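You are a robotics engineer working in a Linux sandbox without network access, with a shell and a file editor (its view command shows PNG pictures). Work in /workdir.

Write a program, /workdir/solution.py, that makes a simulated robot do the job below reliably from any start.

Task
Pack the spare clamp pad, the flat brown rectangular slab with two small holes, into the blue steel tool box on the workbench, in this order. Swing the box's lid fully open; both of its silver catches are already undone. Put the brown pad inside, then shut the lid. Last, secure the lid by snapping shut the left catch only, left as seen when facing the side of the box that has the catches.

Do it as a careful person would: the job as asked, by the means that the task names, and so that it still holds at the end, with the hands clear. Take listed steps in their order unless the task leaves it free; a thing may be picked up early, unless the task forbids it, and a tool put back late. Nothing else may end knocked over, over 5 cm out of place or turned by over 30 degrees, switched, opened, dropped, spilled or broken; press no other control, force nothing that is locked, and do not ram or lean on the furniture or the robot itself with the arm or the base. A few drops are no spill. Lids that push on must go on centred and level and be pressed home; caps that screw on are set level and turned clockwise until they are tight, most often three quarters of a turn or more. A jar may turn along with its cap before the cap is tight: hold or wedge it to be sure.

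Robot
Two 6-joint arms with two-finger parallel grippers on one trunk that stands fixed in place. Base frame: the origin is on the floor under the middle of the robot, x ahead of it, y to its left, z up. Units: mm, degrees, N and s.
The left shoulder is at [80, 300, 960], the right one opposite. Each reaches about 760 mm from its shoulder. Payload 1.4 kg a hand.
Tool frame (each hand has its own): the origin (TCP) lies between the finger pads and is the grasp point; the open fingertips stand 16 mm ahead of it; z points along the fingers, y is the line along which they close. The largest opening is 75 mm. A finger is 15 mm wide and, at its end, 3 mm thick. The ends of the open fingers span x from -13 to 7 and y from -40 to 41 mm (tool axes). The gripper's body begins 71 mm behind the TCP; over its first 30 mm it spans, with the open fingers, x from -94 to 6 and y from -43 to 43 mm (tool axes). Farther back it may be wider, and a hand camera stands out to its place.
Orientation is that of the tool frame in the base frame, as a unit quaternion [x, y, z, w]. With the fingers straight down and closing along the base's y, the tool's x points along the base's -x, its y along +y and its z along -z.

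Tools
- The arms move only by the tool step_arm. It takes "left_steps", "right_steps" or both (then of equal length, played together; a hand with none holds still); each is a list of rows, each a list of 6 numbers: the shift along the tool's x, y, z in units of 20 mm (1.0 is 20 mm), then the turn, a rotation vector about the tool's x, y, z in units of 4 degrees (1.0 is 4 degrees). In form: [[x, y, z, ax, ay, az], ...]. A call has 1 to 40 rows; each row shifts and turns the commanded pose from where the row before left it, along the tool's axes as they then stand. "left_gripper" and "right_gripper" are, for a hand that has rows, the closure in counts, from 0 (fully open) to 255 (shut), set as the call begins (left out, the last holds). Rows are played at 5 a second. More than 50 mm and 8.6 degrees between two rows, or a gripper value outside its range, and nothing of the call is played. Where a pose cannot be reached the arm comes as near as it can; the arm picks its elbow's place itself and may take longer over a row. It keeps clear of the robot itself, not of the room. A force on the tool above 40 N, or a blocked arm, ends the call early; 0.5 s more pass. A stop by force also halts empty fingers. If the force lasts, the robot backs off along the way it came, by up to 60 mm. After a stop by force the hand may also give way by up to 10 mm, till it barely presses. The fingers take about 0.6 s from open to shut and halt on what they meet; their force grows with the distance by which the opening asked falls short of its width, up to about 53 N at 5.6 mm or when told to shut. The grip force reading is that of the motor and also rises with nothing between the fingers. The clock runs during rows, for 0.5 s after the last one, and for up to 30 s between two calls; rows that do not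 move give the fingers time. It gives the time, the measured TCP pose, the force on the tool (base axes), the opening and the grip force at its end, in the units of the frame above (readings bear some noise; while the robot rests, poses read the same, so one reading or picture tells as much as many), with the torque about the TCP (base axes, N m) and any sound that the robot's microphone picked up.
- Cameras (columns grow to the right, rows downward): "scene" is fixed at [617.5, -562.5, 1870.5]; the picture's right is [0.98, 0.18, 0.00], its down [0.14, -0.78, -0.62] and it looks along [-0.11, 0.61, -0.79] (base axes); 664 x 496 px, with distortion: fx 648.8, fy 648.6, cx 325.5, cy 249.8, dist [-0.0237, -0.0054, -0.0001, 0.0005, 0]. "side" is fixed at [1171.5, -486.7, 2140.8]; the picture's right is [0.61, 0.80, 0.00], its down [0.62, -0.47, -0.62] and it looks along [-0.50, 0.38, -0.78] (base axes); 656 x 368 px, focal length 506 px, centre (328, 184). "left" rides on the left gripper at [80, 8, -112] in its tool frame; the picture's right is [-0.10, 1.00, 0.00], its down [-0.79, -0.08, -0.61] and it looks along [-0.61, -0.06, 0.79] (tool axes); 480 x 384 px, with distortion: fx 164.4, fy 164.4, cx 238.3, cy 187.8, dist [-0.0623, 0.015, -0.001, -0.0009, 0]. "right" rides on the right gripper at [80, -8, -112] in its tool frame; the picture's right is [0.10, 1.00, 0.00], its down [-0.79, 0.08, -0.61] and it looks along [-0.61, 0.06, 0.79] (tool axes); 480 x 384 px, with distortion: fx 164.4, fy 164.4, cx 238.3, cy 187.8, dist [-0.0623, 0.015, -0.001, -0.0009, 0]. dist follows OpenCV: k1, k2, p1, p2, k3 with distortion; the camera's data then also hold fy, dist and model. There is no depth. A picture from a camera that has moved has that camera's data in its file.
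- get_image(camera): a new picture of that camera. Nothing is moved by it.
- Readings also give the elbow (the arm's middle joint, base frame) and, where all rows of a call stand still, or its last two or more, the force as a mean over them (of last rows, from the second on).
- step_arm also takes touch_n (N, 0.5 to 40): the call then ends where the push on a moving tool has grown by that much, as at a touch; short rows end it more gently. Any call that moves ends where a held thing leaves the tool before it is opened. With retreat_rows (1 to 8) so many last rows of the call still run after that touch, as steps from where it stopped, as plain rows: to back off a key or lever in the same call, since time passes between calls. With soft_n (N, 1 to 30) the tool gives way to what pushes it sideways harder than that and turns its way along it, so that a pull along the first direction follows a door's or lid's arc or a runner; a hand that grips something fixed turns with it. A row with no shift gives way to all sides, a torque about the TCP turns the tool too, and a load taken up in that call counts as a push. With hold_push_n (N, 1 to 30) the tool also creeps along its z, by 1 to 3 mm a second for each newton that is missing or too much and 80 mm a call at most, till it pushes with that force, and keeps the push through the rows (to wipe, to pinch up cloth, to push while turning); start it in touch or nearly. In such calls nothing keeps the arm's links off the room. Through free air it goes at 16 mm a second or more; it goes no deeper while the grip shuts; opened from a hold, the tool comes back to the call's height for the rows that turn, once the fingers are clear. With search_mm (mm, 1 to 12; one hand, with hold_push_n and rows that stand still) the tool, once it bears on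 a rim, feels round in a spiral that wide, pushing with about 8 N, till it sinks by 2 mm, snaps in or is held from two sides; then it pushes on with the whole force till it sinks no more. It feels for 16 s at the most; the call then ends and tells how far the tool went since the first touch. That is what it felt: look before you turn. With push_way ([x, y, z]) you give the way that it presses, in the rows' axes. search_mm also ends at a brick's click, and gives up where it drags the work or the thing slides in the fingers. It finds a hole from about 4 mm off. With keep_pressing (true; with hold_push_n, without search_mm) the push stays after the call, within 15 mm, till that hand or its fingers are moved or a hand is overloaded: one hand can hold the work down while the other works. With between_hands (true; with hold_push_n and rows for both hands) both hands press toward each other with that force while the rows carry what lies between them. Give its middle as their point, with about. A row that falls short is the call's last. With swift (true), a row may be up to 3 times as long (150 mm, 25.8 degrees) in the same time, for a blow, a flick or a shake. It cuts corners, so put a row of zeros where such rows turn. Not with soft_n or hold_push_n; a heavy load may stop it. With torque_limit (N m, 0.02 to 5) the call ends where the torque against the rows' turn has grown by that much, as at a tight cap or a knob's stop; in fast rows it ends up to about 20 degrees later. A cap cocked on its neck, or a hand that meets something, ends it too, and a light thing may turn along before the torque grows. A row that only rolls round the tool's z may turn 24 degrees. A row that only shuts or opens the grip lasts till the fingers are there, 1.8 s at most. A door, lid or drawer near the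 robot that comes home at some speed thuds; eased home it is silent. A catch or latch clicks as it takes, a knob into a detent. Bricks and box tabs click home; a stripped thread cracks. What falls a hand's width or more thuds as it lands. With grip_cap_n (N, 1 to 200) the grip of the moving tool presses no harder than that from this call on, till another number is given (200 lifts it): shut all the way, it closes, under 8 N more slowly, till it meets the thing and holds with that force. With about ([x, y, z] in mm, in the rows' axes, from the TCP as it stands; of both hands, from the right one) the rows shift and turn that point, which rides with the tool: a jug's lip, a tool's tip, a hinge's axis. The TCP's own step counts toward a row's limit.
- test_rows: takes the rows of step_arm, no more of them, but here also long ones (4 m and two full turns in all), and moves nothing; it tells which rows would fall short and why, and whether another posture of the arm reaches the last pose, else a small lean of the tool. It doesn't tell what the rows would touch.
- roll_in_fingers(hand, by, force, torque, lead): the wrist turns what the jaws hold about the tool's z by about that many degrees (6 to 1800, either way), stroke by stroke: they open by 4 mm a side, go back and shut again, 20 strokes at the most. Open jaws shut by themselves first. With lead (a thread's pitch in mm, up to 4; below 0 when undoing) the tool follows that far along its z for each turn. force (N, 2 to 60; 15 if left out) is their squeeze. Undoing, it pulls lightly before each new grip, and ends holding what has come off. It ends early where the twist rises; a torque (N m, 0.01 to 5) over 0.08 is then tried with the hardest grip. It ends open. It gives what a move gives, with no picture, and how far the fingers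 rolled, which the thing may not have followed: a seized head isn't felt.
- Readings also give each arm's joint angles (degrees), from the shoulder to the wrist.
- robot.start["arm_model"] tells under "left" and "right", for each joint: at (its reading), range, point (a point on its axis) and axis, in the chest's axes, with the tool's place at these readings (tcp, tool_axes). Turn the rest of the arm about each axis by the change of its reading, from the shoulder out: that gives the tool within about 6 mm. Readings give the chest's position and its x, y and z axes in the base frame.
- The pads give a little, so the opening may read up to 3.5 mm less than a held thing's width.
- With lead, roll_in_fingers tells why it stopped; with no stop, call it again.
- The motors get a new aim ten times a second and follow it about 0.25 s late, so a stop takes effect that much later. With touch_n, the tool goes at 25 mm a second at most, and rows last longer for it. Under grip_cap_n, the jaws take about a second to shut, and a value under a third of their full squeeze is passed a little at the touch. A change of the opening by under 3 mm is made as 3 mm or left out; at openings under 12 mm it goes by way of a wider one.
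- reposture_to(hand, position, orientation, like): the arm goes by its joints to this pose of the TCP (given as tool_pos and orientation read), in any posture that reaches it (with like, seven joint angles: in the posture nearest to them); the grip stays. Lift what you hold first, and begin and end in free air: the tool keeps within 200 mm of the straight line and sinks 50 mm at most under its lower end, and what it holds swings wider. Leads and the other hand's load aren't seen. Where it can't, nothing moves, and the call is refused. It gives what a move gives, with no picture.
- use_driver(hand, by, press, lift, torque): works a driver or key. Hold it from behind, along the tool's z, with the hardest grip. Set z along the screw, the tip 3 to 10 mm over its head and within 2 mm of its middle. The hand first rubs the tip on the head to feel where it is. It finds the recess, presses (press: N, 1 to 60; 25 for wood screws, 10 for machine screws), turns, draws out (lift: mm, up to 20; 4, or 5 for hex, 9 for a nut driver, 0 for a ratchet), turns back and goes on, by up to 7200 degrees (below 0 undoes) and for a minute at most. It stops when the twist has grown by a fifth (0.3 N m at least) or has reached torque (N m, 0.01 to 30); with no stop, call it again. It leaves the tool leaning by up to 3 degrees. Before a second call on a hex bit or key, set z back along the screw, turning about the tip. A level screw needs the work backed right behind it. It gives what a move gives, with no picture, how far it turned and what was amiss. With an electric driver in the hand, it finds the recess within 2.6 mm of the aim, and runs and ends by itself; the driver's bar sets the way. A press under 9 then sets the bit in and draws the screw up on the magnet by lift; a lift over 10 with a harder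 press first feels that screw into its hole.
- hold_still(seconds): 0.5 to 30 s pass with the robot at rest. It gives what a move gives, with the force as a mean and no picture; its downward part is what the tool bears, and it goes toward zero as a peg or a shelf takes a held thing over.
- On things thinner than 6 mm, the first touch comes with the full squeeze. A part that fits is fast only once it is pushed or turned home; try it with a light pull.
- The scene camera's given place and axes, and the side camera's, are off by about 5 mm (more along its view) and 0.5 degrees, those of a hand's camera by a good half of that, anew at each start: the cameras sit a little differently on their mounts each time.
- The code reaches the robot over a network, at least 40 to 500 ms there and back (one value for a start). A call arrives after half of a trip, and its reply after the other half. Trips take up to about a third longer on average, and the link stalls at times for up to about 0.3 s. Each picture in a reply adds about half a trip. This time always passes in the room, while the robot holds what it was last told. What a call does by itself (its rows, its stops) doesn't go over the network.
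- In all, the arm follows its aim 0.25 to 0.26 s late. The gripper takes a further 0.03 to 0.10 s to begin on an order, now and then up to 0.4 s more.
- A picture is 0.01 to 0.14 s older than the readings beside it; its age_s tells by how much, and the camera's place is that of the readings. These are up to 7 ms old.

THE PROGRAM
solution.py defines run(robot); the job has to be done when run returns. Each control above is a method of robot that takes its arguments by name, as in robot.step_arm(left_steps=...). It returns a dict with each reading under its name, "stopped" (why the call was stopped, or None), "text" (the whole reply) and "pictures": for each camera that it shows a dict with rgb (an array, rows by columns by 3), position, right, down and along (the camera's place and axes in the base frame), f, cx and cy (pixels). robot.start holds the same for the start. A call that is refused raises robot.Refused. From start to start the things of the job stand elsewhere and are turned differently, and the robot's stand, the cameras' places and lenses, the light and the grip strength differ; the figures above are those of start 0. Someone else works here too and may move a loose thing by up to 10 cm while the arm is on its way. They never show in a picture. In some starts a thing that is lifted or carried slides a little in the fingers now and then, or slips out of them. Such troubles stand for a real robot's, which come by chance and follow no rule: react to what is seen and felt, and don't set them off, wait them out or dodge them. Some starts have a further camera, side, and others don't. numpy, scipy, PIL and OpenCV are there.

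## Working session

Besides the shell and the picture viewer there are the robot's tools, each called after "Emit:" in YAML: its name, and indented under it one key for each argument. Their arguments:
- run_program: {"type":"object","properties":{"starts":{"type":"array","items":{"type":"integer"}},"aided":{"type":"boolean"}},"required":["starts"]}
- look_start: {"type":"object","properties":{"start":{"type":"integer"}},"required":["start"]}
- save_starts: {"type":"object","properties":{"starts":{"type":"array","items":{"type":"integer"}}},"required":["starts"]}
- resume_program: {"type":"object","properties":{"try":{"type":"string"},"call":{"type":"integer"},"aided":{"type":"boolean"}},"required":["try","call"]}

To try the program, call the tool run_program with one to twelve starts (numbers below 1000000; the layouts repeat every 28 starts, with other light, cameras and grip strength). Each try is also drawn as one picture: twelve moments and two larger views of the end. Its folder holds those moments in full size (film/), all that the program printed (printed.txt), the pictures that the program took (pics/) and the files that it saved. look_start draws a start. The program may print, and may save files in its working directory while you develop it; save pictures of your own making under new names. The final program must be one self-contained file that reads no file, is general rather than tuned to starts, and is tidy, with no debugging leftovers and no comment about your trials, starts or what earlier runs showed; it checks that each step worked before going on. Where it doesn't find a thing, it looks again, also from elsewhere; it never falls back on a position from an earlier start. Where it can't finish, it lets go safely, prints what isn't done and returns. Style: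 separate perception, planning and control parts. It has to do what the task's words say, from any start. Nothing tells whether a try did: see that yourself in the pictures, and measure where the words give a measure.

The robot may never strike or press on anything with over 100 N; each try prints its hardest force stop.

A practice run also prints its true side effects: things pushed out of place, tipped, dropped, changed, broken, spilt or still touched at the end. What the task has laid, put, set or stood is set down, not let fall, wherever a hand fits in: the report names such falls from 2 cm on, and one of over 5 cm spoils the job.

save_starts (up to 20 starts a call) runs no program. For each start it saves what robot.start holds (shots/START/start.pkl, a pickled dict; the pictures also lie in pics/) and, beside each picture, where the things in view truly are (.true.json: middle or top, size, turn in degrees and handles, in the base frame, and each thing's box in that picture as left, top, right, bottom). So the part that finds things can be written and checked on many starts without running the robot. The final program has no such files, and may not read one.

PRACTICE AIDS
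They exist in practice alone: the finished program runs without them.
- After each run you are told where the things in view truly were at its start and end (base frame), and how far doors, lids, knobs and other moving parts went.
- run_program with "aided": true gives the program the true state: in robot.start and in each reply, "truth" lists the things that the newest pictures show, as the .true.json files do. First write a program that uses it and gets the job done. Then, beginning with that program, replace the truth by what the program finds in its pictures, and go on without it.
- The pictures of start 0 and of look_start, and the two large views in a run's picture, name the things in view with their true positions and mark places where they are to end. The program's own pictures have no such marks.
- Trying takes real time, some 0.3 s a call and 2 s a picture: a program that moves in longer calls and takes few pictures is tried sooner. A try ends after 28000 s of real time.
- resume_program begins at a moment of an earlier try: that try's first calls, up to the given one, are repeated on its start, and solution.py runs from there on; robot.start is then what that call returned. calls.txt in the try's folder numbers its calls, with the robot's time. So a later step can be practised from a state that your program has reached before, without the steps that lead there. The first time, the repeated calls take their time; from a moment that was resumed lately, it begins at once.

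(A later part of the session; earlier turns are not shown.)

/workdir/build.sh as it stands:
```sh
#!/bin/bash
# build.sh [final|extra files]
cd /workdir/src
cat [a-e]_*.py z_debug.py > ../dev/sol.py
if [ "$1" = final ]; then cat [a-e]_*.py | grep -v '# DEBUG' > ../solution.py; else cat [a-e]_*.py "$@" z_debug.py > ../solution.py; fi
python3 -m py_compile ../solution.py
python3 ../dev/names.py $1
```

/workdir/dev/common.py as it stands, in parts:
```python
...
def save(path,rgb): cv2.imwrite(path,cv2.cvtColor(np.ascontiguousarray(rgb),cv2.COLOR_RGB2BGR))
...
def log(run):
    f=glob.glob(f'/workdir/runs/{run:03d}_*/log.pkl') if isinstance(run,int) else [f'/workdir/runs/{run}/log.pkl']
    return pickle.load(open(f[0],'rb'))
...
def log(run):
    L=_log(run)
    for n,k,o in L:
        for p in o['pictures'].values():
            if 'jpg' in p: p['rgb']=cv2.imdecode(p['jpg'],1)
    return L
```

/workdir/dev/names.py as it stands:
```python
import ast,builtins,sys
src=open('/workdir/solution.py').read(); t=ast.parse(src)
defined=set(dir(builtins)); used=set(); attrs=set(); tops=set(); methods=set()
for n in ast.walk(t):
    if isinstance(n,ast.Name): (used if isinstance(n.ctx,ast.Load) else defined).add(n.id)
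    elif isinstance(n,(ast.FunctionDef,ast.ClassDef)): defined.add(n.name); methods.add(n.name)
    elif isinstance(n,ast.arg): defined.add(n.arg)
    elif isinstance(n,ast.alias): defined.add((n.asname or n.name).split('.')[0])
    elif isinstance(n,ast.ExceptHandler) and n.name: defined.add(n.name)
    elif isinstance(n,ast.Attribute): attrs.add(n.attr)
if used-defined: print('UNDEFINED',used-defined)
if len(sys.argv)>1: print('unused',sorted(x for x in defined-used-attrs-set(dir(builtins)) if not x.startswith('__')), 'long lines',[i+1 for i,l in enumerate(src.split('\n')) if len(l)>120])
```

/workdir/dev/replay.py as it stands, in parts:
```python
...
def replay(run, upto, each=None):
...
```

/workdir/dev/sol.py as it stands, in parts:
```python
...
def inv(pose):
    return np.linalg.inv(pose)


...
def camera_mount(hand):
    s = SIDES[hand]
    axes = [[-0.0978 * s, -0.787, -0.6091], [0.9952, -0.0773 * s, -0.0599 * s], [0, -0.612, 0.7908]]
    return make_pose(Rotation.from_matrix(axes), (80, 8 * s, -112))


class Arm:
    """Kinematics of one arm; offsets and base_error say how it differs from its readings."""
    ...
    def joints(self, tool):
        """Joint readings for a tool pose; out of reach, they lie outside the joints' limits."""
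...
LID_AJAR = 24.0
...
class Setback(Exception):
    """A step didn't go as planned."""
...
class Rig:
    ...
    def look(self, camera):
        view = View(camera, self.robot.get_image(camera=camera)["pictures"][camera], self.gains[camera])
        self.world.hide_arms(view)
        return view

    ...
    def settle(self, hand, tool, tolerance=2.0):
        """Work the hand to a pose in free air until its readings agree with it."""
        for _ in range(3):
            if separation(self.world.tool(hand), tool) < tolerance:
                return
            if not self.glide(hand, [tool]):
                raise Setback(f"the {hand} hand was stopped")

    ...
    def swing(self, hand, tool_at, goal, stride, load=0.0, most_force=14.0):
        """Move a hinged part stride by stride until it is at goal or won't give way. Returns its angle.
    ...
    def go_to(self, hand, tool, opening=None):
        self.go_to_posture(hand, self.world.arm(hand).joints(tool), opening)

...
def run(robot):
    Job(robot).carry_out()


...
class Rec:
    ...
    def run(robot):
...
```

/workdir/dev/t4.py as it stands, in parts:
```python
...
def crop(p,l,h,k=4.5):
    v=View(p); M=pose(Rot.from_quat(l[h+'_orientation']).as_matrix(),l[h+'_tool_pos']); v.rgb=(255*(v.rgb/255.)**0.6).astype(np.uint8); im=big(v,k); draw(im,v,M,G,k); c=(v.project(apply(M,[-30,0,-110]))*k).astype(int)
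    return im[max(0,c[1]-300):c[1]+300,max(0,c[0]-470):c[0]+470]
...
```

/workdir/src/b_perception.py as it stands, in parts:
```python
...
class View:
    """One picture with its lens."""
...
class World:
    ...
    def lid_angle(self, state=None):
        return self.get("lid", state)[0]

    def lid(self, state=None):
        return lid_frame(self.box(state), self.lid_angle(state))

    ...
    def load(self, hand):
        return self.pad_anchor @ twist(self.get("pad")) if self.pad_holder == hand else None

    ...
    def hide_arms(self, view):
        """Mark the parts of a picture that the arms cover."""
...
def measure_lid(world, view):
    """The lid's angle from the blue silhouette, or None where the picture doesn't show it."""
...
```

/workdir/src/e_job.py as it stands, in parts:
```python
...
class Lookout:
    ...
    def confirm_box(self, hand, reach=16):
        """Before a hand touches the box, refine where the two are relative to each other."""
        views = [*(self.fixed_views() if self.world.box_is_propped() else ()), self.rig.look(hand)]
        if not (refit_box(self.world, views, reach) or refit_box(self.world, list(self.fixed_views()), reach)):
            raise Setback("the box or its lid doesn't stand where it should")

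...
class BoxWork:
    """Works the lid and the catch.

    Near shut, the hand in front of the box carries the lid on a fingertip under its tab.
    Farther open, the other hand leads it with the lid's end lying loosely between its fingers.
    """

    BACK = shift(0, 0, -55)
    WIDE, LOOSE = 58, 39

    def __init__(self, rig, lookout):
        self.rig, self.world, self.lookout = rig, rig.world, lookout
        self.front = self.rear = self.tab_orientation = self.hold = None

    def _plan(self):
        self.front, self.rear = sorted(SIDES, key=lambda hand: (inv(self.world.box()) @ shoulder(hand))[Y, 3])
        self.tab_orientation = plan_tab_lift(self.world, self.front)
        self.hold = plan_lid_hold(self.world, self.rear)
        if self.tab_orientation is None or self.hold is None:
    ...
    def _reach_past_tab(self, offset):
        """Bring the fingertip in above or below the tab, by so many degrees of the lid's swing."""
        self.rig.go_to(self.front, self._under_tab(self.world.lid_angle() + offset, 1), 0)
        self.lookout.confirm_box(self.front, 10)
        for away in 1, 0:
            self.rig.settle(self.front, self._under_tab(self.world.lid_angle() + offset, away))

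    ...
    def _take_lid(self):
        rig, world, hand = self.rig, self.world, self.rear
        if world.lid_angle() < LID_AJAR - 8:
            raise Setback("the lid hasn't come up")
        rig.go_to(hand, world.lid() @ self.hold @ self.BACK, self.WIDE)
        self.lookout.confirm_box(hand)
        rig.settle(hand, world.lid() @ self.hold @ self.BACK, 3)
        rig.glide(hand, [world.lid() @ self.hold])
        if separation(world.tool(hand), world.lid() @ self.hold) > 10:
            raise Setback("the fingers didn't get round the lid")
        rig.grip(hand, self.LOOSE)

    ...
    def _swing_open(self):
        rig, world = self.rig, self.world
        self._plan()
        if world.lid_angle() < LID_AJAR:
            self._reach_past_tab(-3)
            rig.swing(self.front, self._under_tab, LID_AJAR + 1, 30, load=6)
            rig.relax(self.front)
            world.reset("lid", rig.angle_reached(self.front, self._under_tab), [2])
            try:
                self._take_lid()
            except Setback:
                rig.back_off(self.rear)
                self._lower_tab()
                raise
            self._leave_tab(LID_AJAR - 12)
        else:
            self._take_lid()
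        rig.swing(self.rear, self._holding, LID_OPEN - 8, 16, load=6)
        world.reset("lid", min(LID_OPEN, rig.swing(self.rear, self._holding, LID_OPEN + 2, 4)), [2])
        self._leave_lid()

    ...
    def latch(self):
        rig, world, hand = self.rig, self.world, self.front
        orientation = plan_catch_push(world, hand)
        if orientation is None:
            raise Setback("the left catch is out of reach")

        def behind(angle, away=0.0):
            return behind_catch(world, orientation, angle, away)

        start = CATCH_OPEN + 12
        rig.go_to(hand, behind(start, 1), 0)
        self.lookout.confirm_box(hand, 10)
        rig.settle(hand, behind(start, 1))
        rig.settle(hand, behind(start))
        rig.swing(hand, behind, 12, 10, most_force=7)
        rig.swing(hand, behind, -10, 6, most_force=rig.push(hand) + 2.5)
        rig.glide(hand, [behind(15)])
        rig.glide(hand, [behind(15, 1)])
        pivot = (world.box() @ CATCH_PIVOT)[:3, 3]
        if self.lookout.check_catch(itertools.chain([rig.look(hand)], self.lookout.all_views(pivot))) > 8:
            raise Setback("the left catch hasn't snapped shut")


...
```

```bash
cd /workdir && python3 - <<'EOF'
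from PIL import Image
d='runs/023_start308004/pics/'
ims=[Image.open(d+'014_scene.png').crop((200,100,620,436)).resize((480,384)),Image.open(d+'016_right.png'),Image.open(d+'030_scene.png').crop((200,100,620,436)).resize((480,384)),Image.open(d+'032_left.png')]
o=Image.new('RGB',(960,768))
for i,im in enumerate(ims): o.paste(im,((i%2)*480,(i//2)*384))
o.save('view/c308004.png')
EOF
sed -n 12,34p runs/023_start308004/calls.txt | tr '\n' ';'; cat dev/tr.sh; cat src/z_debug.py | head -60
```

```text
12 25.9 s get_image;13 26.0 s get_image;14 27.8 s step_arm;15 29.5 s step_arm;16 30.9 s step_arm;17 33.0 s step_arm;18 34.6 s step_arm;19 36.0 s step_arm;20 41.1 s step_arm;21 42.7 s step_arm;22 46.8 s step_arm;23 46.9 s get_image;24 47.0 s get_image;25 47.1 s get_image;26 49.4 s step_arm;27 50.8 s step_arm;28 53.0 s step_arm;29 54.5 s step_arm;30 57.5 s step_arm;31 59.7 s step_arm;32 62.9 s step_arm;33 65.8 s step_arm;34 68.3 s step_arm;#!/bin/bash
# tr.sh RUN FROM TO [grep -v pattern]
awk -v a=$2 -v b=$3 '{n=substr($1,2)+0; if(n>=a&&n<=b)print}' /workdir/runs/$1/trace.txt | grep -Ev "${4:-zzzz}" | sed -E 's/ +/ /g; s/\[ /\[/g; s/\.0([],\ ])/\1/g; s/^\[([0-9]+) [0-9]+s\]/\1/; s/\. / /g; s/ catch//g' | cut -c1-150


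# ---- development only ----
import pickle, os, time
np.set_printoptions(precision=1, suppress=True, linewidth=220)
LOG = []; LINES = []; FITS = []; CLOCK = [0.0]
def _fmt(a):
    if isinstance(a, (float, np.floating)): return '%.2f' % a
    if isinstance(a, np.ndarray) and a.shape == (4, 4): return str(np.r_[a[:3, 3], Rotation.from_matrix(a[:3, :3]).as_euler('ZYX', degrees=True)])
    return str(a)
def trace(*a):
    if a[0] == 'fit':
        _, w, view, parts, matches, agree, surprise, good, due = a
        px = np.vstack([view.project(apply(w._to_camera(view, p, w.mean), m[0])) for p, m in matches.items()])
        FITS.append((len(LOG) - 1, view.camera, parts, px, agree, good, np.packbits(view.hidden)))
        a = ['fit', view.camera, '+'.join(parts), '%d/%d/%d' % (agree.sum(), due, len(agree)), 'chi', surprise, 'ok' if good else 'REJECTED']
        if 'box' in parts: a += ['box', w.get('box'), 'lid', w.lid_angle(), 'bench', w.bench()]
        if 'pad' in parts: a += ['pad', w.pad()] + (['slid', w.get('pad')] if w.pad_holder else [])
    LINES.append('[%d %.0fs] ' % (len(LOG) - 1, CLOCK[0]) + ' '.join(_fmt(x) for x in a))
def truth_line(t):
    t = {x['name']: x for x in (t['things'] if isinstance(t, dict) else t)}; out = []
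    for n in 'tool box', 'spare clamp pad':
        if n in t: out += [n[-3:], t[n]['centre'], t[n].get('yaw'), t[n].get('tilt')]
    for n in t:
        if 'now' in t[n] and 'tool box' in n: out += [n[9:], t[n]['now']]
    return ' '.join(map(str, out))
class Rec:
    def __init__(s, r): s.r = r; s.start = r.start; s.Refused = r.Refused; LOG.append(('start', {}, r.start))
    def __getattr__(s, n):
        f = getattr(s.r, n)
        def g(**k):
            o = f(**k); LOG.append((n, k, o)); CLOCK[0] = o.get('clock', CLOCK[0])
            extra = [l for l in o['text'].split('\n') if not l.startswith(('clock', 'left_', 'right_', 'chest', 'taken')) and 'joints allow' not in l and 'stops so far' not in l]
            if extra or o['stopped']: trace('NOTE', o['stopped'], extra)
            if o.get('truth') and n == 'get_image': trace('TRUE', truth_line(o['truth']))
            return o
        return g
if 'run' in globals():
    _run = run
    def run(robot):
        t = time.process_time()
        try: _run(Rec(robot))
        finally:
            trace('cpu', time.process_time() - t)
            open('trace.txt', 'w').write('\n'.join(LINES) + '\n')
            for n, k, o in LOG:
                for p in o['pictures'].values(): p['jpg'] = cv2.imencode('.jpg', p.pop('rgb'), [1, 97])[1]
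            pickle.dump(LOG, open('log.pkl', 'wb')); pickle.dump(FITS, open('fits.pkl', 'wb'))
```

View /workdir/view/c308004.png

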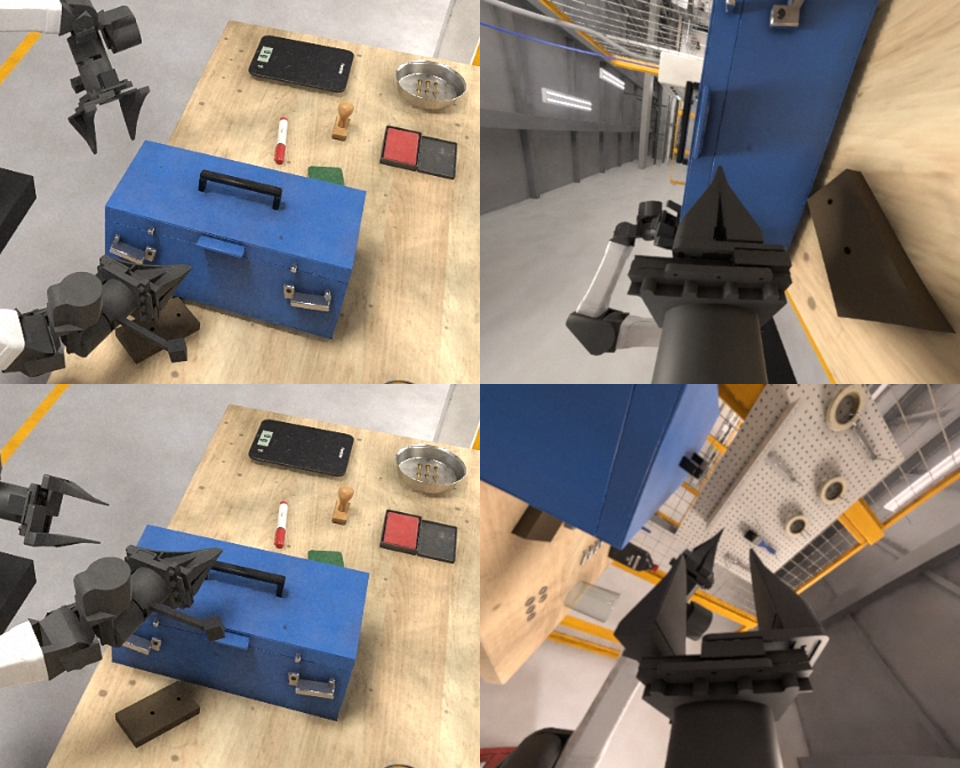

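```bash
cd /workdir && ./build.sh && tail -3 solution.py
```

```text
            for n, k, o in LOG:
                for p in o['pictures'].values(): p['jpg'] = cv2.imencode('.jpg', p.pop('rgb'), [1, 97])[1]
            pickle.dump(LOG, open('log.pkl', 'wb')); pickle.dump(FITS, open('fits.pkl', 'wb'))
```

Emit:
run_program:
  starts: [308004]
  aided: true

```text
start 308004: the program ran to its end; ended at 268 s after 124 calls; force stops 0; side effects: none; picture: runs/024_start308004/film.png
truly, at the start (base frame, mm): tool box lid middle [604.0, 301.0, 1060.0], turned to -0.0 degrees (shut 0.0, open 100.0); spare clamp pad middle [530.0, 130.0, 909.0], turned -128.0 degrees; tool box middle [604.0, 297.0, 971.0], turned 0.0 degrees; tool box left catch middle [463.0, 193.0, 1002.0], turned to 80.0 degrees (shut 0.0, open 80.0); washer middle [490.0, -180.0, 901.0], turned -90.0 degrees; washer middle [490.0, -145.0, 901.0], turned -90.0 degrees; washer middle [490.0, -110.0, 901.0], turned -90.0 degrees; washer middle [525.0, -145.0, 901.0], turned -90.0 degrees; washer middle [525.0, -110.0, 901.0], turned -90.0 degrees; measuring jug middle [650.0, -270.0, 972.0], turned 110.0 degrees; bolt middle [670.0, -110.0, 909.0], turned -98.0 degrees; right workbench drawer middle [598.0, 1.0, 778.0], slid to 0.0 (shut 0.0, open 415.0); bolt middle [702.0, -110.0, 909.0], turned -92.0 degrees; marker pen middle [620.0, 650.0, 909.0], turned -82.0 degrees
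truly, at the end (base frame, mm): tool box lid middle [606.0, 297.0, 1051.0], turned to -0.0 degrees (shut 0.0, open 100.0); spare clamp pad middle [667.0, 303.0, 912.0], turned 180.0 degrees; tool box middle [606.0, 300.0, 962.0], turned 0.0 degrees; tool box left catch middle [486.0, 193.0, 1019.0], turned to 0.0 degrees (shut 0.0, open 80.0); washer middle [490.0, -180.0, 901.0], turned -90.0 degrees; washer middle [490.0, -145.0, 901.0], turned -90.0 degrees; measuring jug middle [650.0, -270.0, 972.0], turned 110.0 degrees; washer middle [525.0, -145.0, 901.0], turned -90.0 degrees; washer middle [490.0, -110.0, 901.0], turned -90.0 degrees; washer middle [525.0, -110.0, 901.0], turned -90.0 degrees; marker pen middle [620.0, 650.0, 909.0], turned -82.0 degrees
truly, parts that move: tool box lid turns from 0 (shut) to 100 (open) degrees: -0 at the start, -0 to 100 on the way, -0 at the end; tool box left catch turns from 0 (shut) to 80 (open) degrees: 80 at the start, -0 to 80 on the way, 0 at the end; right workbench drawer slides from 0 (shut) to 415 (open) mm: 0 at the start, 0 to 0 on the way, 0 at the end; left workbench drawer slides from 0 (shut) to 415 (open) mm: 0 at the start, 0 to 0 on the way, 0 at the end; tool box right catch turns from 0 (shut) to 80 (open) degrees: 79.9 at the start, 79.9 to 80 on the way, 80 at the end
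Done.
```

```bash
cd /workdir && dev/tr.sh 024_start308004 10 30 "lag|silver"; cat dev/common.py | head -50; cat runs/023_start308004/pics/032_left.json | head -c 700
```

```text
10 step right 27 [554.4 145.5 1049 -20.1 -7 -89.7] F [-0.4 -1.8 1.7] open 0.00
11 TRUE box [604, 297, 971] 0 5 pad [530, 130, 909] -128 0 lid -0 left 80 right 79.9
12 TRUE box [604, 297, 971] 0 5 pad [530, 130, 909] -128 0 lid -0 left 80 right 79.9
13 TRUE box [604, 297, 971] 0 5 pad [530, 130, 909] -128 0 lid -0 left 80 right 79.9
13 fit scene box+lid 158/161/162 chi 0.05 ok box [600.2 290.2 -0 5 ] lid -0.00 bench 900.87
13 fit side box+lid 88/89/90 chi 0.45 ok box [601 290.4 -0.1 5 ] lid -0.00 bench 900.34
13 fit right box+lid 87/90/90 chi 1.11 ok box [600.9 289.7 -0.1 5 ] lid -0.00 bench 900.52
13 fit scene box+lid 69/132/163 chi 1.05 ok box [601.2 294 -1.3 0 ] lid -0.00 bench 901.02
13 fit side box+lid 75/85/89 chi 2.90 ok box [600.5 294.7 -0.8 0 ] lid -0.00 bench 901.00
13 fit right box+lid 58/79/106 chi 18.35 ok box [601.3 295.6 -0.6 0 ] lid -0.00 bench 899.29
14 step right 4 [556.1 143.9 1040.5 -20.3 -6.2 -90.5] F [2.2 2.8 0.7] open 0.00
15 step right 4 [555.9 143.7 1044.4 -20.3 -7 -89.8] F [2.4 2.5 -2.2] open 0.00
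16 step right 4 [553.7 146.2 1044.7 -19.8 -6.9 -89.9] F [0 -0.8 -2.5] open 0.00
17 step right 8 [580.6 184.7 1055.5 -19.8 -7.2 -89 ] F [-5.8 -5.8 0 ] open 0.00
18 step right 5 [586.9 183.5 1044.3 -20.4 -6.5 -89.6] F [-0.8 -0.6 0.6] open 0.00
19 step right 25 [583.9 217.9 1153.3 -20.9 -6.8 -89.1] F [-7.8 -9.6 -6.1] open 0.00
19 swing 28.75 strain [0.3 -2.3 0 -5.9 -1.5 -1.1] 6.23
20 step right 8 [587 219.2 1141.9 -21.1 -5.9 -90.9] F [-14.5 -13.8 -5 ] open 0.00
21 step left 21 [365.5 269.6 1117.7 90 31.6 90.1] F [-2.2 -0.2 -3.2] open 58.00
22 TRUE box [605, 300, 962] 0 0 pad [530, 130, 909] -128 0 lid 30.8 left 80 right 80.0
23 TRUE box [605, 300, 962] 0 0 pad [530, 130, 909] -128 0 lid 30.8 left 80 right 80.0
24 TRUE box [605, 300, 962] 0 0 pad [530, 130, 909] -128 0 lid 30.8 left 80 right 80.0
24 fit scene box+lid 150/156/176 chi 2.32 ok box [602.6 285.9 0.2 5 ] lid 25.93 bench 900.49
24 fit side box+lid 97/112/120 chi 1.58 ok box [603.1 286.2 0.2 5 ] lid 25.90 bench 901.34
24 fit left box+lid 67/117/143 chi 5.38 ok box [603.9 285.4 0.2 5.1] lid 25.92 bench 900.33
24 fit scene box+lid 164/170/172 chi 2.95 ok box [602.5 297 0.3 0 ] lid 30.33 bench 901.46
24 fit side box+lid 123/126/134 chi 0.21 ok box [603 296.8 0.2 0 ] lid 30.34 bench 901.72
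24 fit left box+lid 125/138/141 chi 4.03 ok box [603.4 296 0.3 0 ] lid 30.44 bench 900.86
25 step left 4 [367.9 262.6 1117.9 90.4 30.9 90.1] F [0.7 1.8 -2.3] open 58.00
26 step left 8 [422.3 263.7 1119.5 90.4 30.5 90.2] F [-3.5 0.3 -1.4] open 58.00
27 step left 4 [423.2 263.5 1120.4 90.1 30.2 89.9] F [-3 -0.8 -1.4] open 39.00
28 step right 9 [588.5 190.4 1079.9 -20.1 -5.7 -84.1] F [-0.6 0.2 1.7] open 0.00
29 step right 8 [561.4 146.5 1067.1 -20.2 -4.4 -85.7] F [7.5 7.3 -0.8] open 0.00
30 step left 13 [423.4 292.1 1152.1 89.4 42.8 89.2] F [0.7 -4 -5.9] open 39.30
30 swing 45.75 strain [-0.5 -0.8 -1.2 -3 2.2 0.4] 5.35
import pickle, json, glob, numpy as np, cv2
def load(s):
    d=pickle.load(open(f'/workdir/shots/{s}/start.pkl','rb'))
    T={}
    for f in sorted(glob.glob(f'/workdir/shots/{s}/pics/*.true.json')):
        for t in json.load(open(f))['things']:
            T.setdefault(t['name'],t)
    return d,T
def save(path,rgb): cv2.imwrite(path,cv2.cvtColor(np.ascontiguousarray(rgb),cv2.COLOR_RGB2BGR))
def grid(ims,cols):
    h=max(i.shape[0] for i in ims); w=max(i.shape[1] for i in ims)
    rows=(len(ims)+cols-1)//cols
    G=np.zeros((rows*h,cols*w,3),np.uint8)
    for k,i in enumerate(ims):
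        G[k//cols*h:k//cols*h+i.shape[0],k%cols*w:k%cols*w+i.shape[1]]=i
    return G
def log(run):
    f=glob.glob(f'/workdir/runs/{run:03d}_*/log.pkl') if isinstance(run,int) else [f'/workdir/runs/{run}/log.pkl']
    return pickle.load(open(f[0],'rb'))
def pics(run):
    out=[];last=None
    for i,(n,k,o) in enumerate(log(run)):
        if 'left_tool_pos' in o: last=o
        for c,p in o['pictures'].items(): out.append((i,c,p,last,o.get('truth')))
    return out
_log=log
def log(run):
    L=_log(run)
    for n,k,o in L:
        for p in o['pictures'].values():
            if 'jpg' in p: p['rgb']=cv2.imdecode(p['jpg'],1)
    return L
{"position": [261.8, 353.7, 1090.2], "right": [0.0172, 0.572, 0.8201], "down": [-0.6177, -0.6389, 0.4586], "along": [0.7863, -0.5144, 0.3422], "f": 164.4, "cx": 238.3, "cy": 187.8, "fy": 164.4, "dist": [-0.0623, 0.015, -0.001, -0.0009, 0], "model": "radial", "age_s": 0.025}
```

```bash
cd /workdir && dev/tr.sh 024_start308004 14 20 "fit|silver|swing" | grep -v step; cd dev; python3 - <<'EOF'
from common import *
np.set_printoptions(precision=1,suppress=True,linewidth=200)
L=log('024_start308004')
for i in range(16,21):
    n,k,o=L[i]; print(i,np.array(o['right_joint angles']),np.array(o['right_tool_pos']),o['clock'])
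print(np.array(L[17][1]['right_steps'])*[20,20,20,4,4,4])
print([l for l in L[17][2]['text'].split('\n') if not l.startswith(('left_','right_','chest','clock'))])
EOF
```

```text
14 lag [-25 -33 42 -35 -33 13.] [0 -38 -18 -30 -28 -6.]
15 lag [-25 -33 -30 -35 -33 -10.] [5 -32 -15 36 -12 33.]
16 lag [-5 -33 -42 35 -33 13.] [-20 -26 -4 7 4 34.]
17 lag [25 33 -42 35 33 13.] [-22 131 -56 14 20 -3.]
18 lag [-25 33 -42 35 33 2.] [4 -16 33 -6 -30 -24.]
19 lag [25 33 -42 35 33 -13.] [35 -228 1 -593 -150 -114.]
20 lag [25 33 -42 35 33 -13.] [-2 -123 170 -252 -39 -4.]
16 [ 38.   42.    0.   88.6 -44.   57.7 -93.5] [ 547.7  146.4 1059.2] 29.9
17 [ 39.4  51.3   0.   70.  -35.8  59.  -93.2] [ 574.3  184.6 1070.4] 32.1
18 [ 39.2  52.8   0.   69.  -35.6  59.6 -93. ] [ 580.6  183.7 1059.2] 33.7
19 [ 42.   56.9   0.   36.9  -8.1  62.7 -93.2] [ 578.   216.4 1168.7] 39.2
20 [ 42.   58.    0.   35.5  -5.7  63.2 -93. ] [ 581.2  218.1 1157.3] 41.4
[[-1.   7.7  6.2 -0.5  0.1  0.4]
 [ 1.9  0.7  8.8  0.   0.1  0.1]
 [ 2.8  0.7  8.2  0.   0.   0. ]
 [ 2.8  0.7  8.2  0.   0.   0. ]
 [ 2.8  0.7  8.2  0.   0.   0. ]
 [ 1.8  0.5  5.3  0.   0.   0. ]
 [ 1.   0.3  2.9  0.   0.   0. ]
 [ 0.3  0.1  1.   0.   0.   0. ]]
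["right joints allow a turn about the tool's z of: [210.0, -20.0]"]
```

```bash
cd /workdir && cat dev/replay.py | head -40; for d in runs/01[6-9]_* runs/020_*; do grep -m1 swing $d/trace.txt | awk '{printf "%s/%s ", $4, $NF}'; done
```

```text
# replay(RUN, upto): runs that run's solution.py against its log; returns module and the Rig at call upto
import pickle, importlib.util, sys, cv2, numpy as np, os, gc
class Stop(BaseException): pass
def replay(run, upto, each=None):
    L=pickle.load(open(f'/workdir/runs/{run}/log.pkl','rb'))
    pics=sorted(f for f in os.listdir(f'/workdir/runs/{run}/pics') if f.endswith('.png') and not f.startswith('000'))
    it=iter(pics)
    for i,(n,k,o) in enumerate(L):
        for c,p in o['pictures'].items():
            f=f'000_{c}.png' if i==0 else next(it); assert c in f,(i,c,f)
            p['rgb']=cv2.imread(f'/workdir/runs/{run}/pics/{f}')[:,:,::-1].copy()
    spec=importlib.util.spec_from_file_location('S',f'/workdir/runs/{run}/solution.py'); S=importlib.util.module_from_spec(spec); spec.loader.exec_module(S)
    rigs=[]; R0=S.Rig
    class Rig(R0):
        def __init__(s,r): rigs.append(s); super().__init__(r)
    S.Rig=Rig
    class Fake:
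        start=L[0][2]; i=0
        class Refused(Exception): pass
        def __getattr__(s,n):
            def g(**k):
                if each: each(s.i,S,rigs[0],L)
                if s.i>=upto: raise Stop
                s.i+=1; assert L[s.i][0]==n,(s.i,n); return L[s.i][2]
            return g
    try: S._run(Fake())
    except Stop: pass
    return S,rigs[0],L
def nearest(S,w,hand,n=4):
    room=S.Room(w,hand); c,r=S.arm_balls(room.arm,w.joints[hand],room.opening,room.load)
    names=['finger']*S.FINGER_COUNT+['hand']*len(S.HAND_BALLS)+['wrist']*len(S.WRIST_BALLS)+['forearm']*len(S.FOREARM_BALLS)+['pad']*99
    out=[]
    for g in dict.fromkeys(names[:len(r)]):
        idx=np.array([i for i in range(len(r)) if names[i]==g])
        out.append(min((round((b.distance(c[idx])-r[idx]).min(),1),g,int((b.distance(c[idx])-r[idx]).argmin()),k,j) for k,bs in room.parts.items() for j,b in enumerate(bs)))
    return [(float(a),)+tuple(b) for a,*b in out]
if __name__=='__main__':
    run,hand,a,b=sys.argv[1],sys.argv[2],int(sys.argv[3]),int(sys.argv[4])
    def each(i,S,rig,L):
        if i>=a: print(i,S._fmt(S.inv(rig.world.box())@rig.world.tool(hand)),*[' '.join(map(str,x))+';' for x in nearest(S,rig.world,hand)])
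27.75/5.70 25.25/5.75 28.00/6.23 26.25/5.80 26.75/6.02 25.75/5.82 25.50/6.18 24.50/6.10 25.00/6.23 25.00/6.00 25.00/6.04 25.25/6.09 26.25/6.59 24.75/5.97 25.25/5.84 25.75/5.96 25.25/6.01 22.00/0.41 25.25/6.03 25.00/5.85 26.00/5.67 26.00/5.91 24.25/7.35 25.25/5.91 27.00/5.61 25.75/5.82 25.25/6.06 28.50/5.14 26.75/6.66 
```

```bash
cd /workdir/dev && cat > t21.py <<'EOF'
import glob, os, sys, json, io, contextlib, numpy as np, cv2
from multiprocessing import Pool
from replay import *
def one(run):
    out=[]
    def each(i,S,rig,L):
        n,k,o=L[i]
        if n=='get_image' and k['camera']=='left' and abs(rig.world.opening['left']-58)<1:
            w=rig.world; v=S.View('left',o['pictures']['left'],rig.gains['left']); w.hide_arms(v)
            out.append('%.0f>%s'%(w.lid_angle(),S.measure_lid(w,v)))
            if run.startswith('024') and len(out)==1:
                p=json.load(open('/workdir/runs/023_start308004/pics/032_left.json')); p['rgb']=cv2.imread('/workdir/runs/023_start308004/pics/032_left.png')[:,:,::-1]
                v2=S.View('left',p,rig.gains['left']); j=w.joints['left']
                w.joints['left']=S.Arm('left').joints(v2.given_pose@S.inv(S.camera_mount('left'))); w.hide_arms(v2)
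                out.append('FAILPIC %s'%S.measure_lid(w,v2)); w.joints['left']=j
    try:
        with contextlib.redirect_stdout(io.StringIO()): replay(run,32,each)
    except Exception as e: out.append(repr(e)[:40])
    return run[9:]+':'+' '.join(out)
if __name__=='__main__':
    runs=[os.path.basename(d) for p in ('01[6-9]','020','024') for d in sorted(glob.glob(f'/workdir/runs/{p}_*'))]
    with Pool(4) as P: print(' | '.join(P.map(one,runs)))
EOF
OMP_NUM_THREADS=1 timeout 550 python3 t21.py
```

```text
25:25>24.0 | 27:23>24.0 | 4:29>28.0 | 59:24>24.0 | 61:25>24.0 | 64:23>24.0 | 65:23>24.0 | 66:23>24.0 | 72:22>24.0 | 66:23>24.0 | 67:23>24.0 | 68:23>24.0 | 69:24>24.0 | 70:23>24.0 | 71:23>24.0 | 57:23>24.0 | 62:21>20.0 | 73:23>24.0 | 74:23>24.0 | 77:23>24.0 | 79:24>24.0 | 80:30>32.0 | 82:22>24.0 | 108:24>24.0 | 118:24>24.0 | 136:24>24.0 | 80:24>24.0 | 88:28>28.0 | 90:23>24.0 | 308004:30>32.0 FAILPIC 0.0
```

```bash
cd /workdir && python3 - <<'EOF'
def sub(path, old, new, n=1):
    s = open(path).read()
    assert s.count(old) == n, (path, old, s.count(old))
    open(path, 'w').write(s.replace(old, new))
f='src/e_job.py'
sub(f, '''        """Bring the fingertip in above or below the tab, by so many degrees of the lid's swing."""
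''', '''        """Bring the fingertip in above or below the tab, by so many degrees of the lid's swing.

        A halt just short of the tab takes up the joints' friction, so the last stretch runs true.
        """
''')
sub(f, "        for away in 1, 0:\n", "        for away in self.JUST_SHORT, 0:\n")
sub(f, "    WIDE, LOOSE = 58, 39\n", "    WIDE, LOOSE = 58, 39\n    JUST_SHORT = 0.6\n")
sub(f, "self._reach_past_tab(-3)", "self._reach_past_tab(-4)", 2)
sub(f, '''        rig.settle(hand, behind(start, 1))
        rig.settle(hand, behind(start))
''', '''        for away in self.JUST_SHORT, 0:
            rig.settle(hand, behind(start, away))
''')
sub(f, '''        rig.go_to(hand, world.lid() @ self.hold @ self.BACK, self.WIDE)
        self.lookout.confirm_box(hand)
''', '''        rig.go_to(hand, world.lid() @ self.hold @ self.BACK, self.WIDE)
        seen = measure_lid(world, rig.look(hand))
        if seen is not None and seen < LID_AJAR / 2:
            raise Setback("the lid is lying shut")
        self.lookout.confirm_box(hand)
''')
EOF
cat > src/x_miss.py <<'EOF'


_ut = BoxWork._under_tab; _so = BoxWork._swing_open; _N = [0]
def _so2(self):
    _N[0] += 1
    try: _so(self)
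    finally: _N[0] += 1
BoxWork._swing_open = _so2
BoxWork._under_tab = lambda self, angle, away=0.0: _ut(self, angle, max(away, 0.5) if _N[0] == 1 else away)
EOF
./build.sh x_miss.py
```

```text
unused ['_', 'os'] long lines [1348, 1968, 1975, 1992]
```

Emit:
run_program:
  starts: [308004]
  aided: true

```text
start 308004: the program ran to its end; ended at 318 s after 135 calls; force stops 0; side effects: none; picture: runs/025_start308004/film.png
truly, at the start (base frame, mm): tool box lid middle [604.0, 301.0, 1060.0], turned to -0.0 degrees (shut 0.0, open 100.0); spare clamp pad middle [530.0, 130.0, 909.0], turned -128.0 degrees; tool box middle [604.0, 297.0, 971.0], turned 0.0 degrees; tool box left catch middle [463.0, 193.0, 1002.0], turned to 80.0 degrees (shut 0.0, open 80.0); washer middle [490.0, -180.0, 901.0], turned -90.0 degrees; washer middle [490.0, -145.0, 901.0], turned -90.0 degrees; washer middle [490.0, -110.0, 901.0], turned -90.0 degrees; washer middle [525.0, -145.0, 901.0], turned -90.0 degrees; washer middle [525.0, -110.0, 901.0], turned -90.0 degrees; measuring jug middle [650.0, -270.0, 972.0], turned 110.0 degrees; bolt middle [670.0, -110.0, 909.0], turned -98.0 degrees; right workbench drawer middle [598.0, 1.0, 778.0], slid to 0.0 (shut 0.0, open 415.0); bolt middle [702.0, -110.0, 909.0], turned -92.0 degrees; marker pen middle [620.0, 650.0, 909.0], turned -82.0 degrees
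truly, at the end (base frame, mm): tool box lid middle [605.0, 292.0, 1051.0], turned to -0.0 degrees (shut 0.0, open 100.0); spare clamp pad middle [652.0, 293.0, 912.0], turned -179.0 degrees; tool box middle [605.0, 295.0, 962.0], turned 0.0 degrees; tool box left catch middle [485.0, 189.0, 1019.0], turned to 0.0 degrees (shut 0.0, open 80.0); washer middle [490.0, -180.0, 901.0], turned -90.0 degrees; washer middle [490.0, -145.0, 901.0], turned -90.0 degrees; measuring jug middle [650.0, -270.0, 972.0], turned 110.0 degrees; washer middle [525.0, -145.0, 901.0], turned -90.0 degrees; washer middle [490.0, -110.0, 901.0], turned -90.0 degrees; washer middle [525.0, -110.0, 901.0], turned -90.0 degrees; marker pen middle [620.0, 650.0, 909.0], turned -82.0 degrees
truly, parts that move: tool box lid turns from 0 (shut) to 100 (open) degrees: -0 at the start, -0 to 100 on the way, -0 at the end; tool box left catch turns from 0 (shut) to 80 (open) degrees: 80 at the start, -0 to 80 on the way, 0 at the end; right workbench drawer slides from 0 (shut) to 415 (open) mm: 0 at the start, 0 to 0 on the way, 0 at the end; left workbench drawer slides from 0 (shut) to 415 (open) mm: 0 at the start, 0 to 0 on the way, 0 at the end; tool box right catch turns from 0 (shut) to 80 (open) degrees: 79.9 at the start, 79.6 to 80 on the way, 80 at the end
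Setback: the lid is lying shut
Done.
```

```bash
cd /workdir && grep -n "SETBACK\|STEP\|NOTE" runs/025_start308004/trace.txt | cut -c1-110; dev/tr.sh 025_start308004 33 50 "lag|silver|fit|TRUE" | cut -c1-75
```

```text
1:[0 0s] STEP find the tool box
46:[9 18s] STEP open the lid
66:[18 38s] NOTE None ['heard: thud']
96:[29 66s] SETBACK the lid is lying shut
170:[61 148s] STEP put the pad inside
212:[80 192s] STEP shut the lid
285:[112 273s] STEP snap the left catch
344:[134 312s] STEP take the hands away
33 step right 36 [548.9 136.6 1026.5 -24.6 5.4 -90 ] F [-5 -4.2 0.9] open 0
35 step right 5 [563.4 154.6 1025.8 -25.1 5 -89.7] F [-4.4 -3.9 1.1] open 0
36 step right 4 [565.4 152.9 1020.6 -25.3 5.1 -90.1] F [-1.8 -1.2 2.9] open
37 step right 4 [564.7 152.6 1020.2 -24.8 5 -90.2] F [3.1 3.1 0.3] open 0.0
38 step right 6 [582.6 175.6 1026.7 -25.2 4.8 -89.5] F [-5.2 -5.3 0 ] open 
39 step right 4 [585 173.5 1021.7 -25.3 5 -90 ] F [-4.7 -4.4 1.3] open 0.00
40 step right 26 [581.9 200.5 1131.2 -25.5 4.6 -90.4] F [-6.9 -8.2 -6.6] op
40 swing 27.25 strain [0.1 -2.3 -1 -6.5 -1 -0.4] 6.01
41 step right 9 [584.5 201.9 1121.2 -26.1 5.3 -92.4] F [-5.8 -7 -1.6] open 
42 step left 22 [367.6 242.7 1108.4 101.2 24.6 94.9] F [0.3 0.9 1.1] open 5
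45 step left 8 [421.5 252 1102.4 101.5 24 95.2] F [-3.2 1.1 -1 ] open 58.00
46 step left 4 [423.1 252.3 1105.7 100.9 23.9 94.5] F [-2 -0.4 0.4] open 39
47 step right 7 [584.8 186.1 1076 -25 4.4 -89.8] F [2.1 3.2 0.3] open 0.00
48 step right 8 [555.1 141.9 1079.6 -25.1 4.5 -89.4] F [4.8 4.8 -0.1] open 
49 step left 12 [423.4 275.9 1137.9 102 35.8 97.7] F [-1.2 -2.3 -6.4] open 
49 swing 38.75 strain [-0.7 -1.3 -1 -3.1 1.8 0.3] 5.67
50 step left 10 [422.2 314 1168.7 106.6 53.4 102.3] F [-0.3 -1.7 -5.1] open
50 swing 56.25 strain [-0.8 -1 -1.1 -2.4 0.8 0.7] 4.36
```

```bash
cd /workdir && for d in runs/*_start4 runs/*_start88 runs/02[45]_start308004; do [ -f $d/trace.txt ] && echo $d $(grep -m1 thud $d/trace.txt | cut -c1-14); done; dev/tr.sh 025_start308004 14 21 "lag|silver|fit" | cut -c1-90
```

```text
runs/011_start4 [26 54s] NOTE
runs/014_start4 [22 48s] NOTE
runs/015_start4 [25 70s] NOTE
runs/016_start4
runs/020_start88
runs/024_start308004 [94 199s] NOTE
runs/025_start308004 [18 38s] NOTE
14 step right 5 [565.4 161.3 1040.7 -20 -6.5 -89.8] F [-4.7 -4.1 0.8] open 0.00
15 step right 4 [568.3 159.9 1039.4 -20 -6.4 -90.1] F [-4.9 -4.7 0.5] open 0.00
16 step right 4 [567.7 161.1 1041.3 -20.3 -6.6 -89.8] F [3 1.4 1.6] open 0.00
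17 step right 4 [569.3 164 1043.1 -20 -6.8 -89.6] F [-8.9 -7.8 0.7] open 0.00
18 NOTE None ['heard: thud']
18 step right 25 [552.9 199.9 1199.1 -20.4 -11.3 -82.7] F [-4.7 -4.6 -2.2] open 0.00
18 swing 37.75 strain [-0.2 -0.4 0.1 -0.7 -0.5 0 ] 0.45
19 step right 4 [552.5 200.6 1199.5 -20.3 -11.4 -82.8] F [-2.9 -2.9 -1 ] open 0.00
20 step left 17 [366.3 294.1 1143.1 89.6 43.1 89.9] F [-1.1 1 -2.2] open 58.00
21 TRUE box [604, 294, 962] 0 0 pad [530, 129, 909] -128 0 lid -0 left 79.7 right 79.6
```

```bash
cd /workdir && mv src/x_miss.py dev/x_miss.py && ./build.sh && cat dev/rep.sh
```

```text
#!/bin/bash
# one short report per try of a run
for d in /workdir/runs/$1_*; do r=$(basename $d); echo "== $r"
/workdir/dev/tr.sh $r 0 9999 | grep -E "NOTE|SETBACK|release|MOVE" | sed -E 's/ \[-?[0-9].*pad \[([^ ]+ [^ ]+) [^ ]+ ([^ ]+).*/ \1 \2/; s/; the commanded.*//' | cut -c1-110 | tr '\n' '|'; echo
grep -E "\] catch " $d/trace.txt | sed -E 's/^\[[0-9]+ [0-9]+s\] //' | tr '\n' '|'; grep cpu $d/trace.txt
done
```

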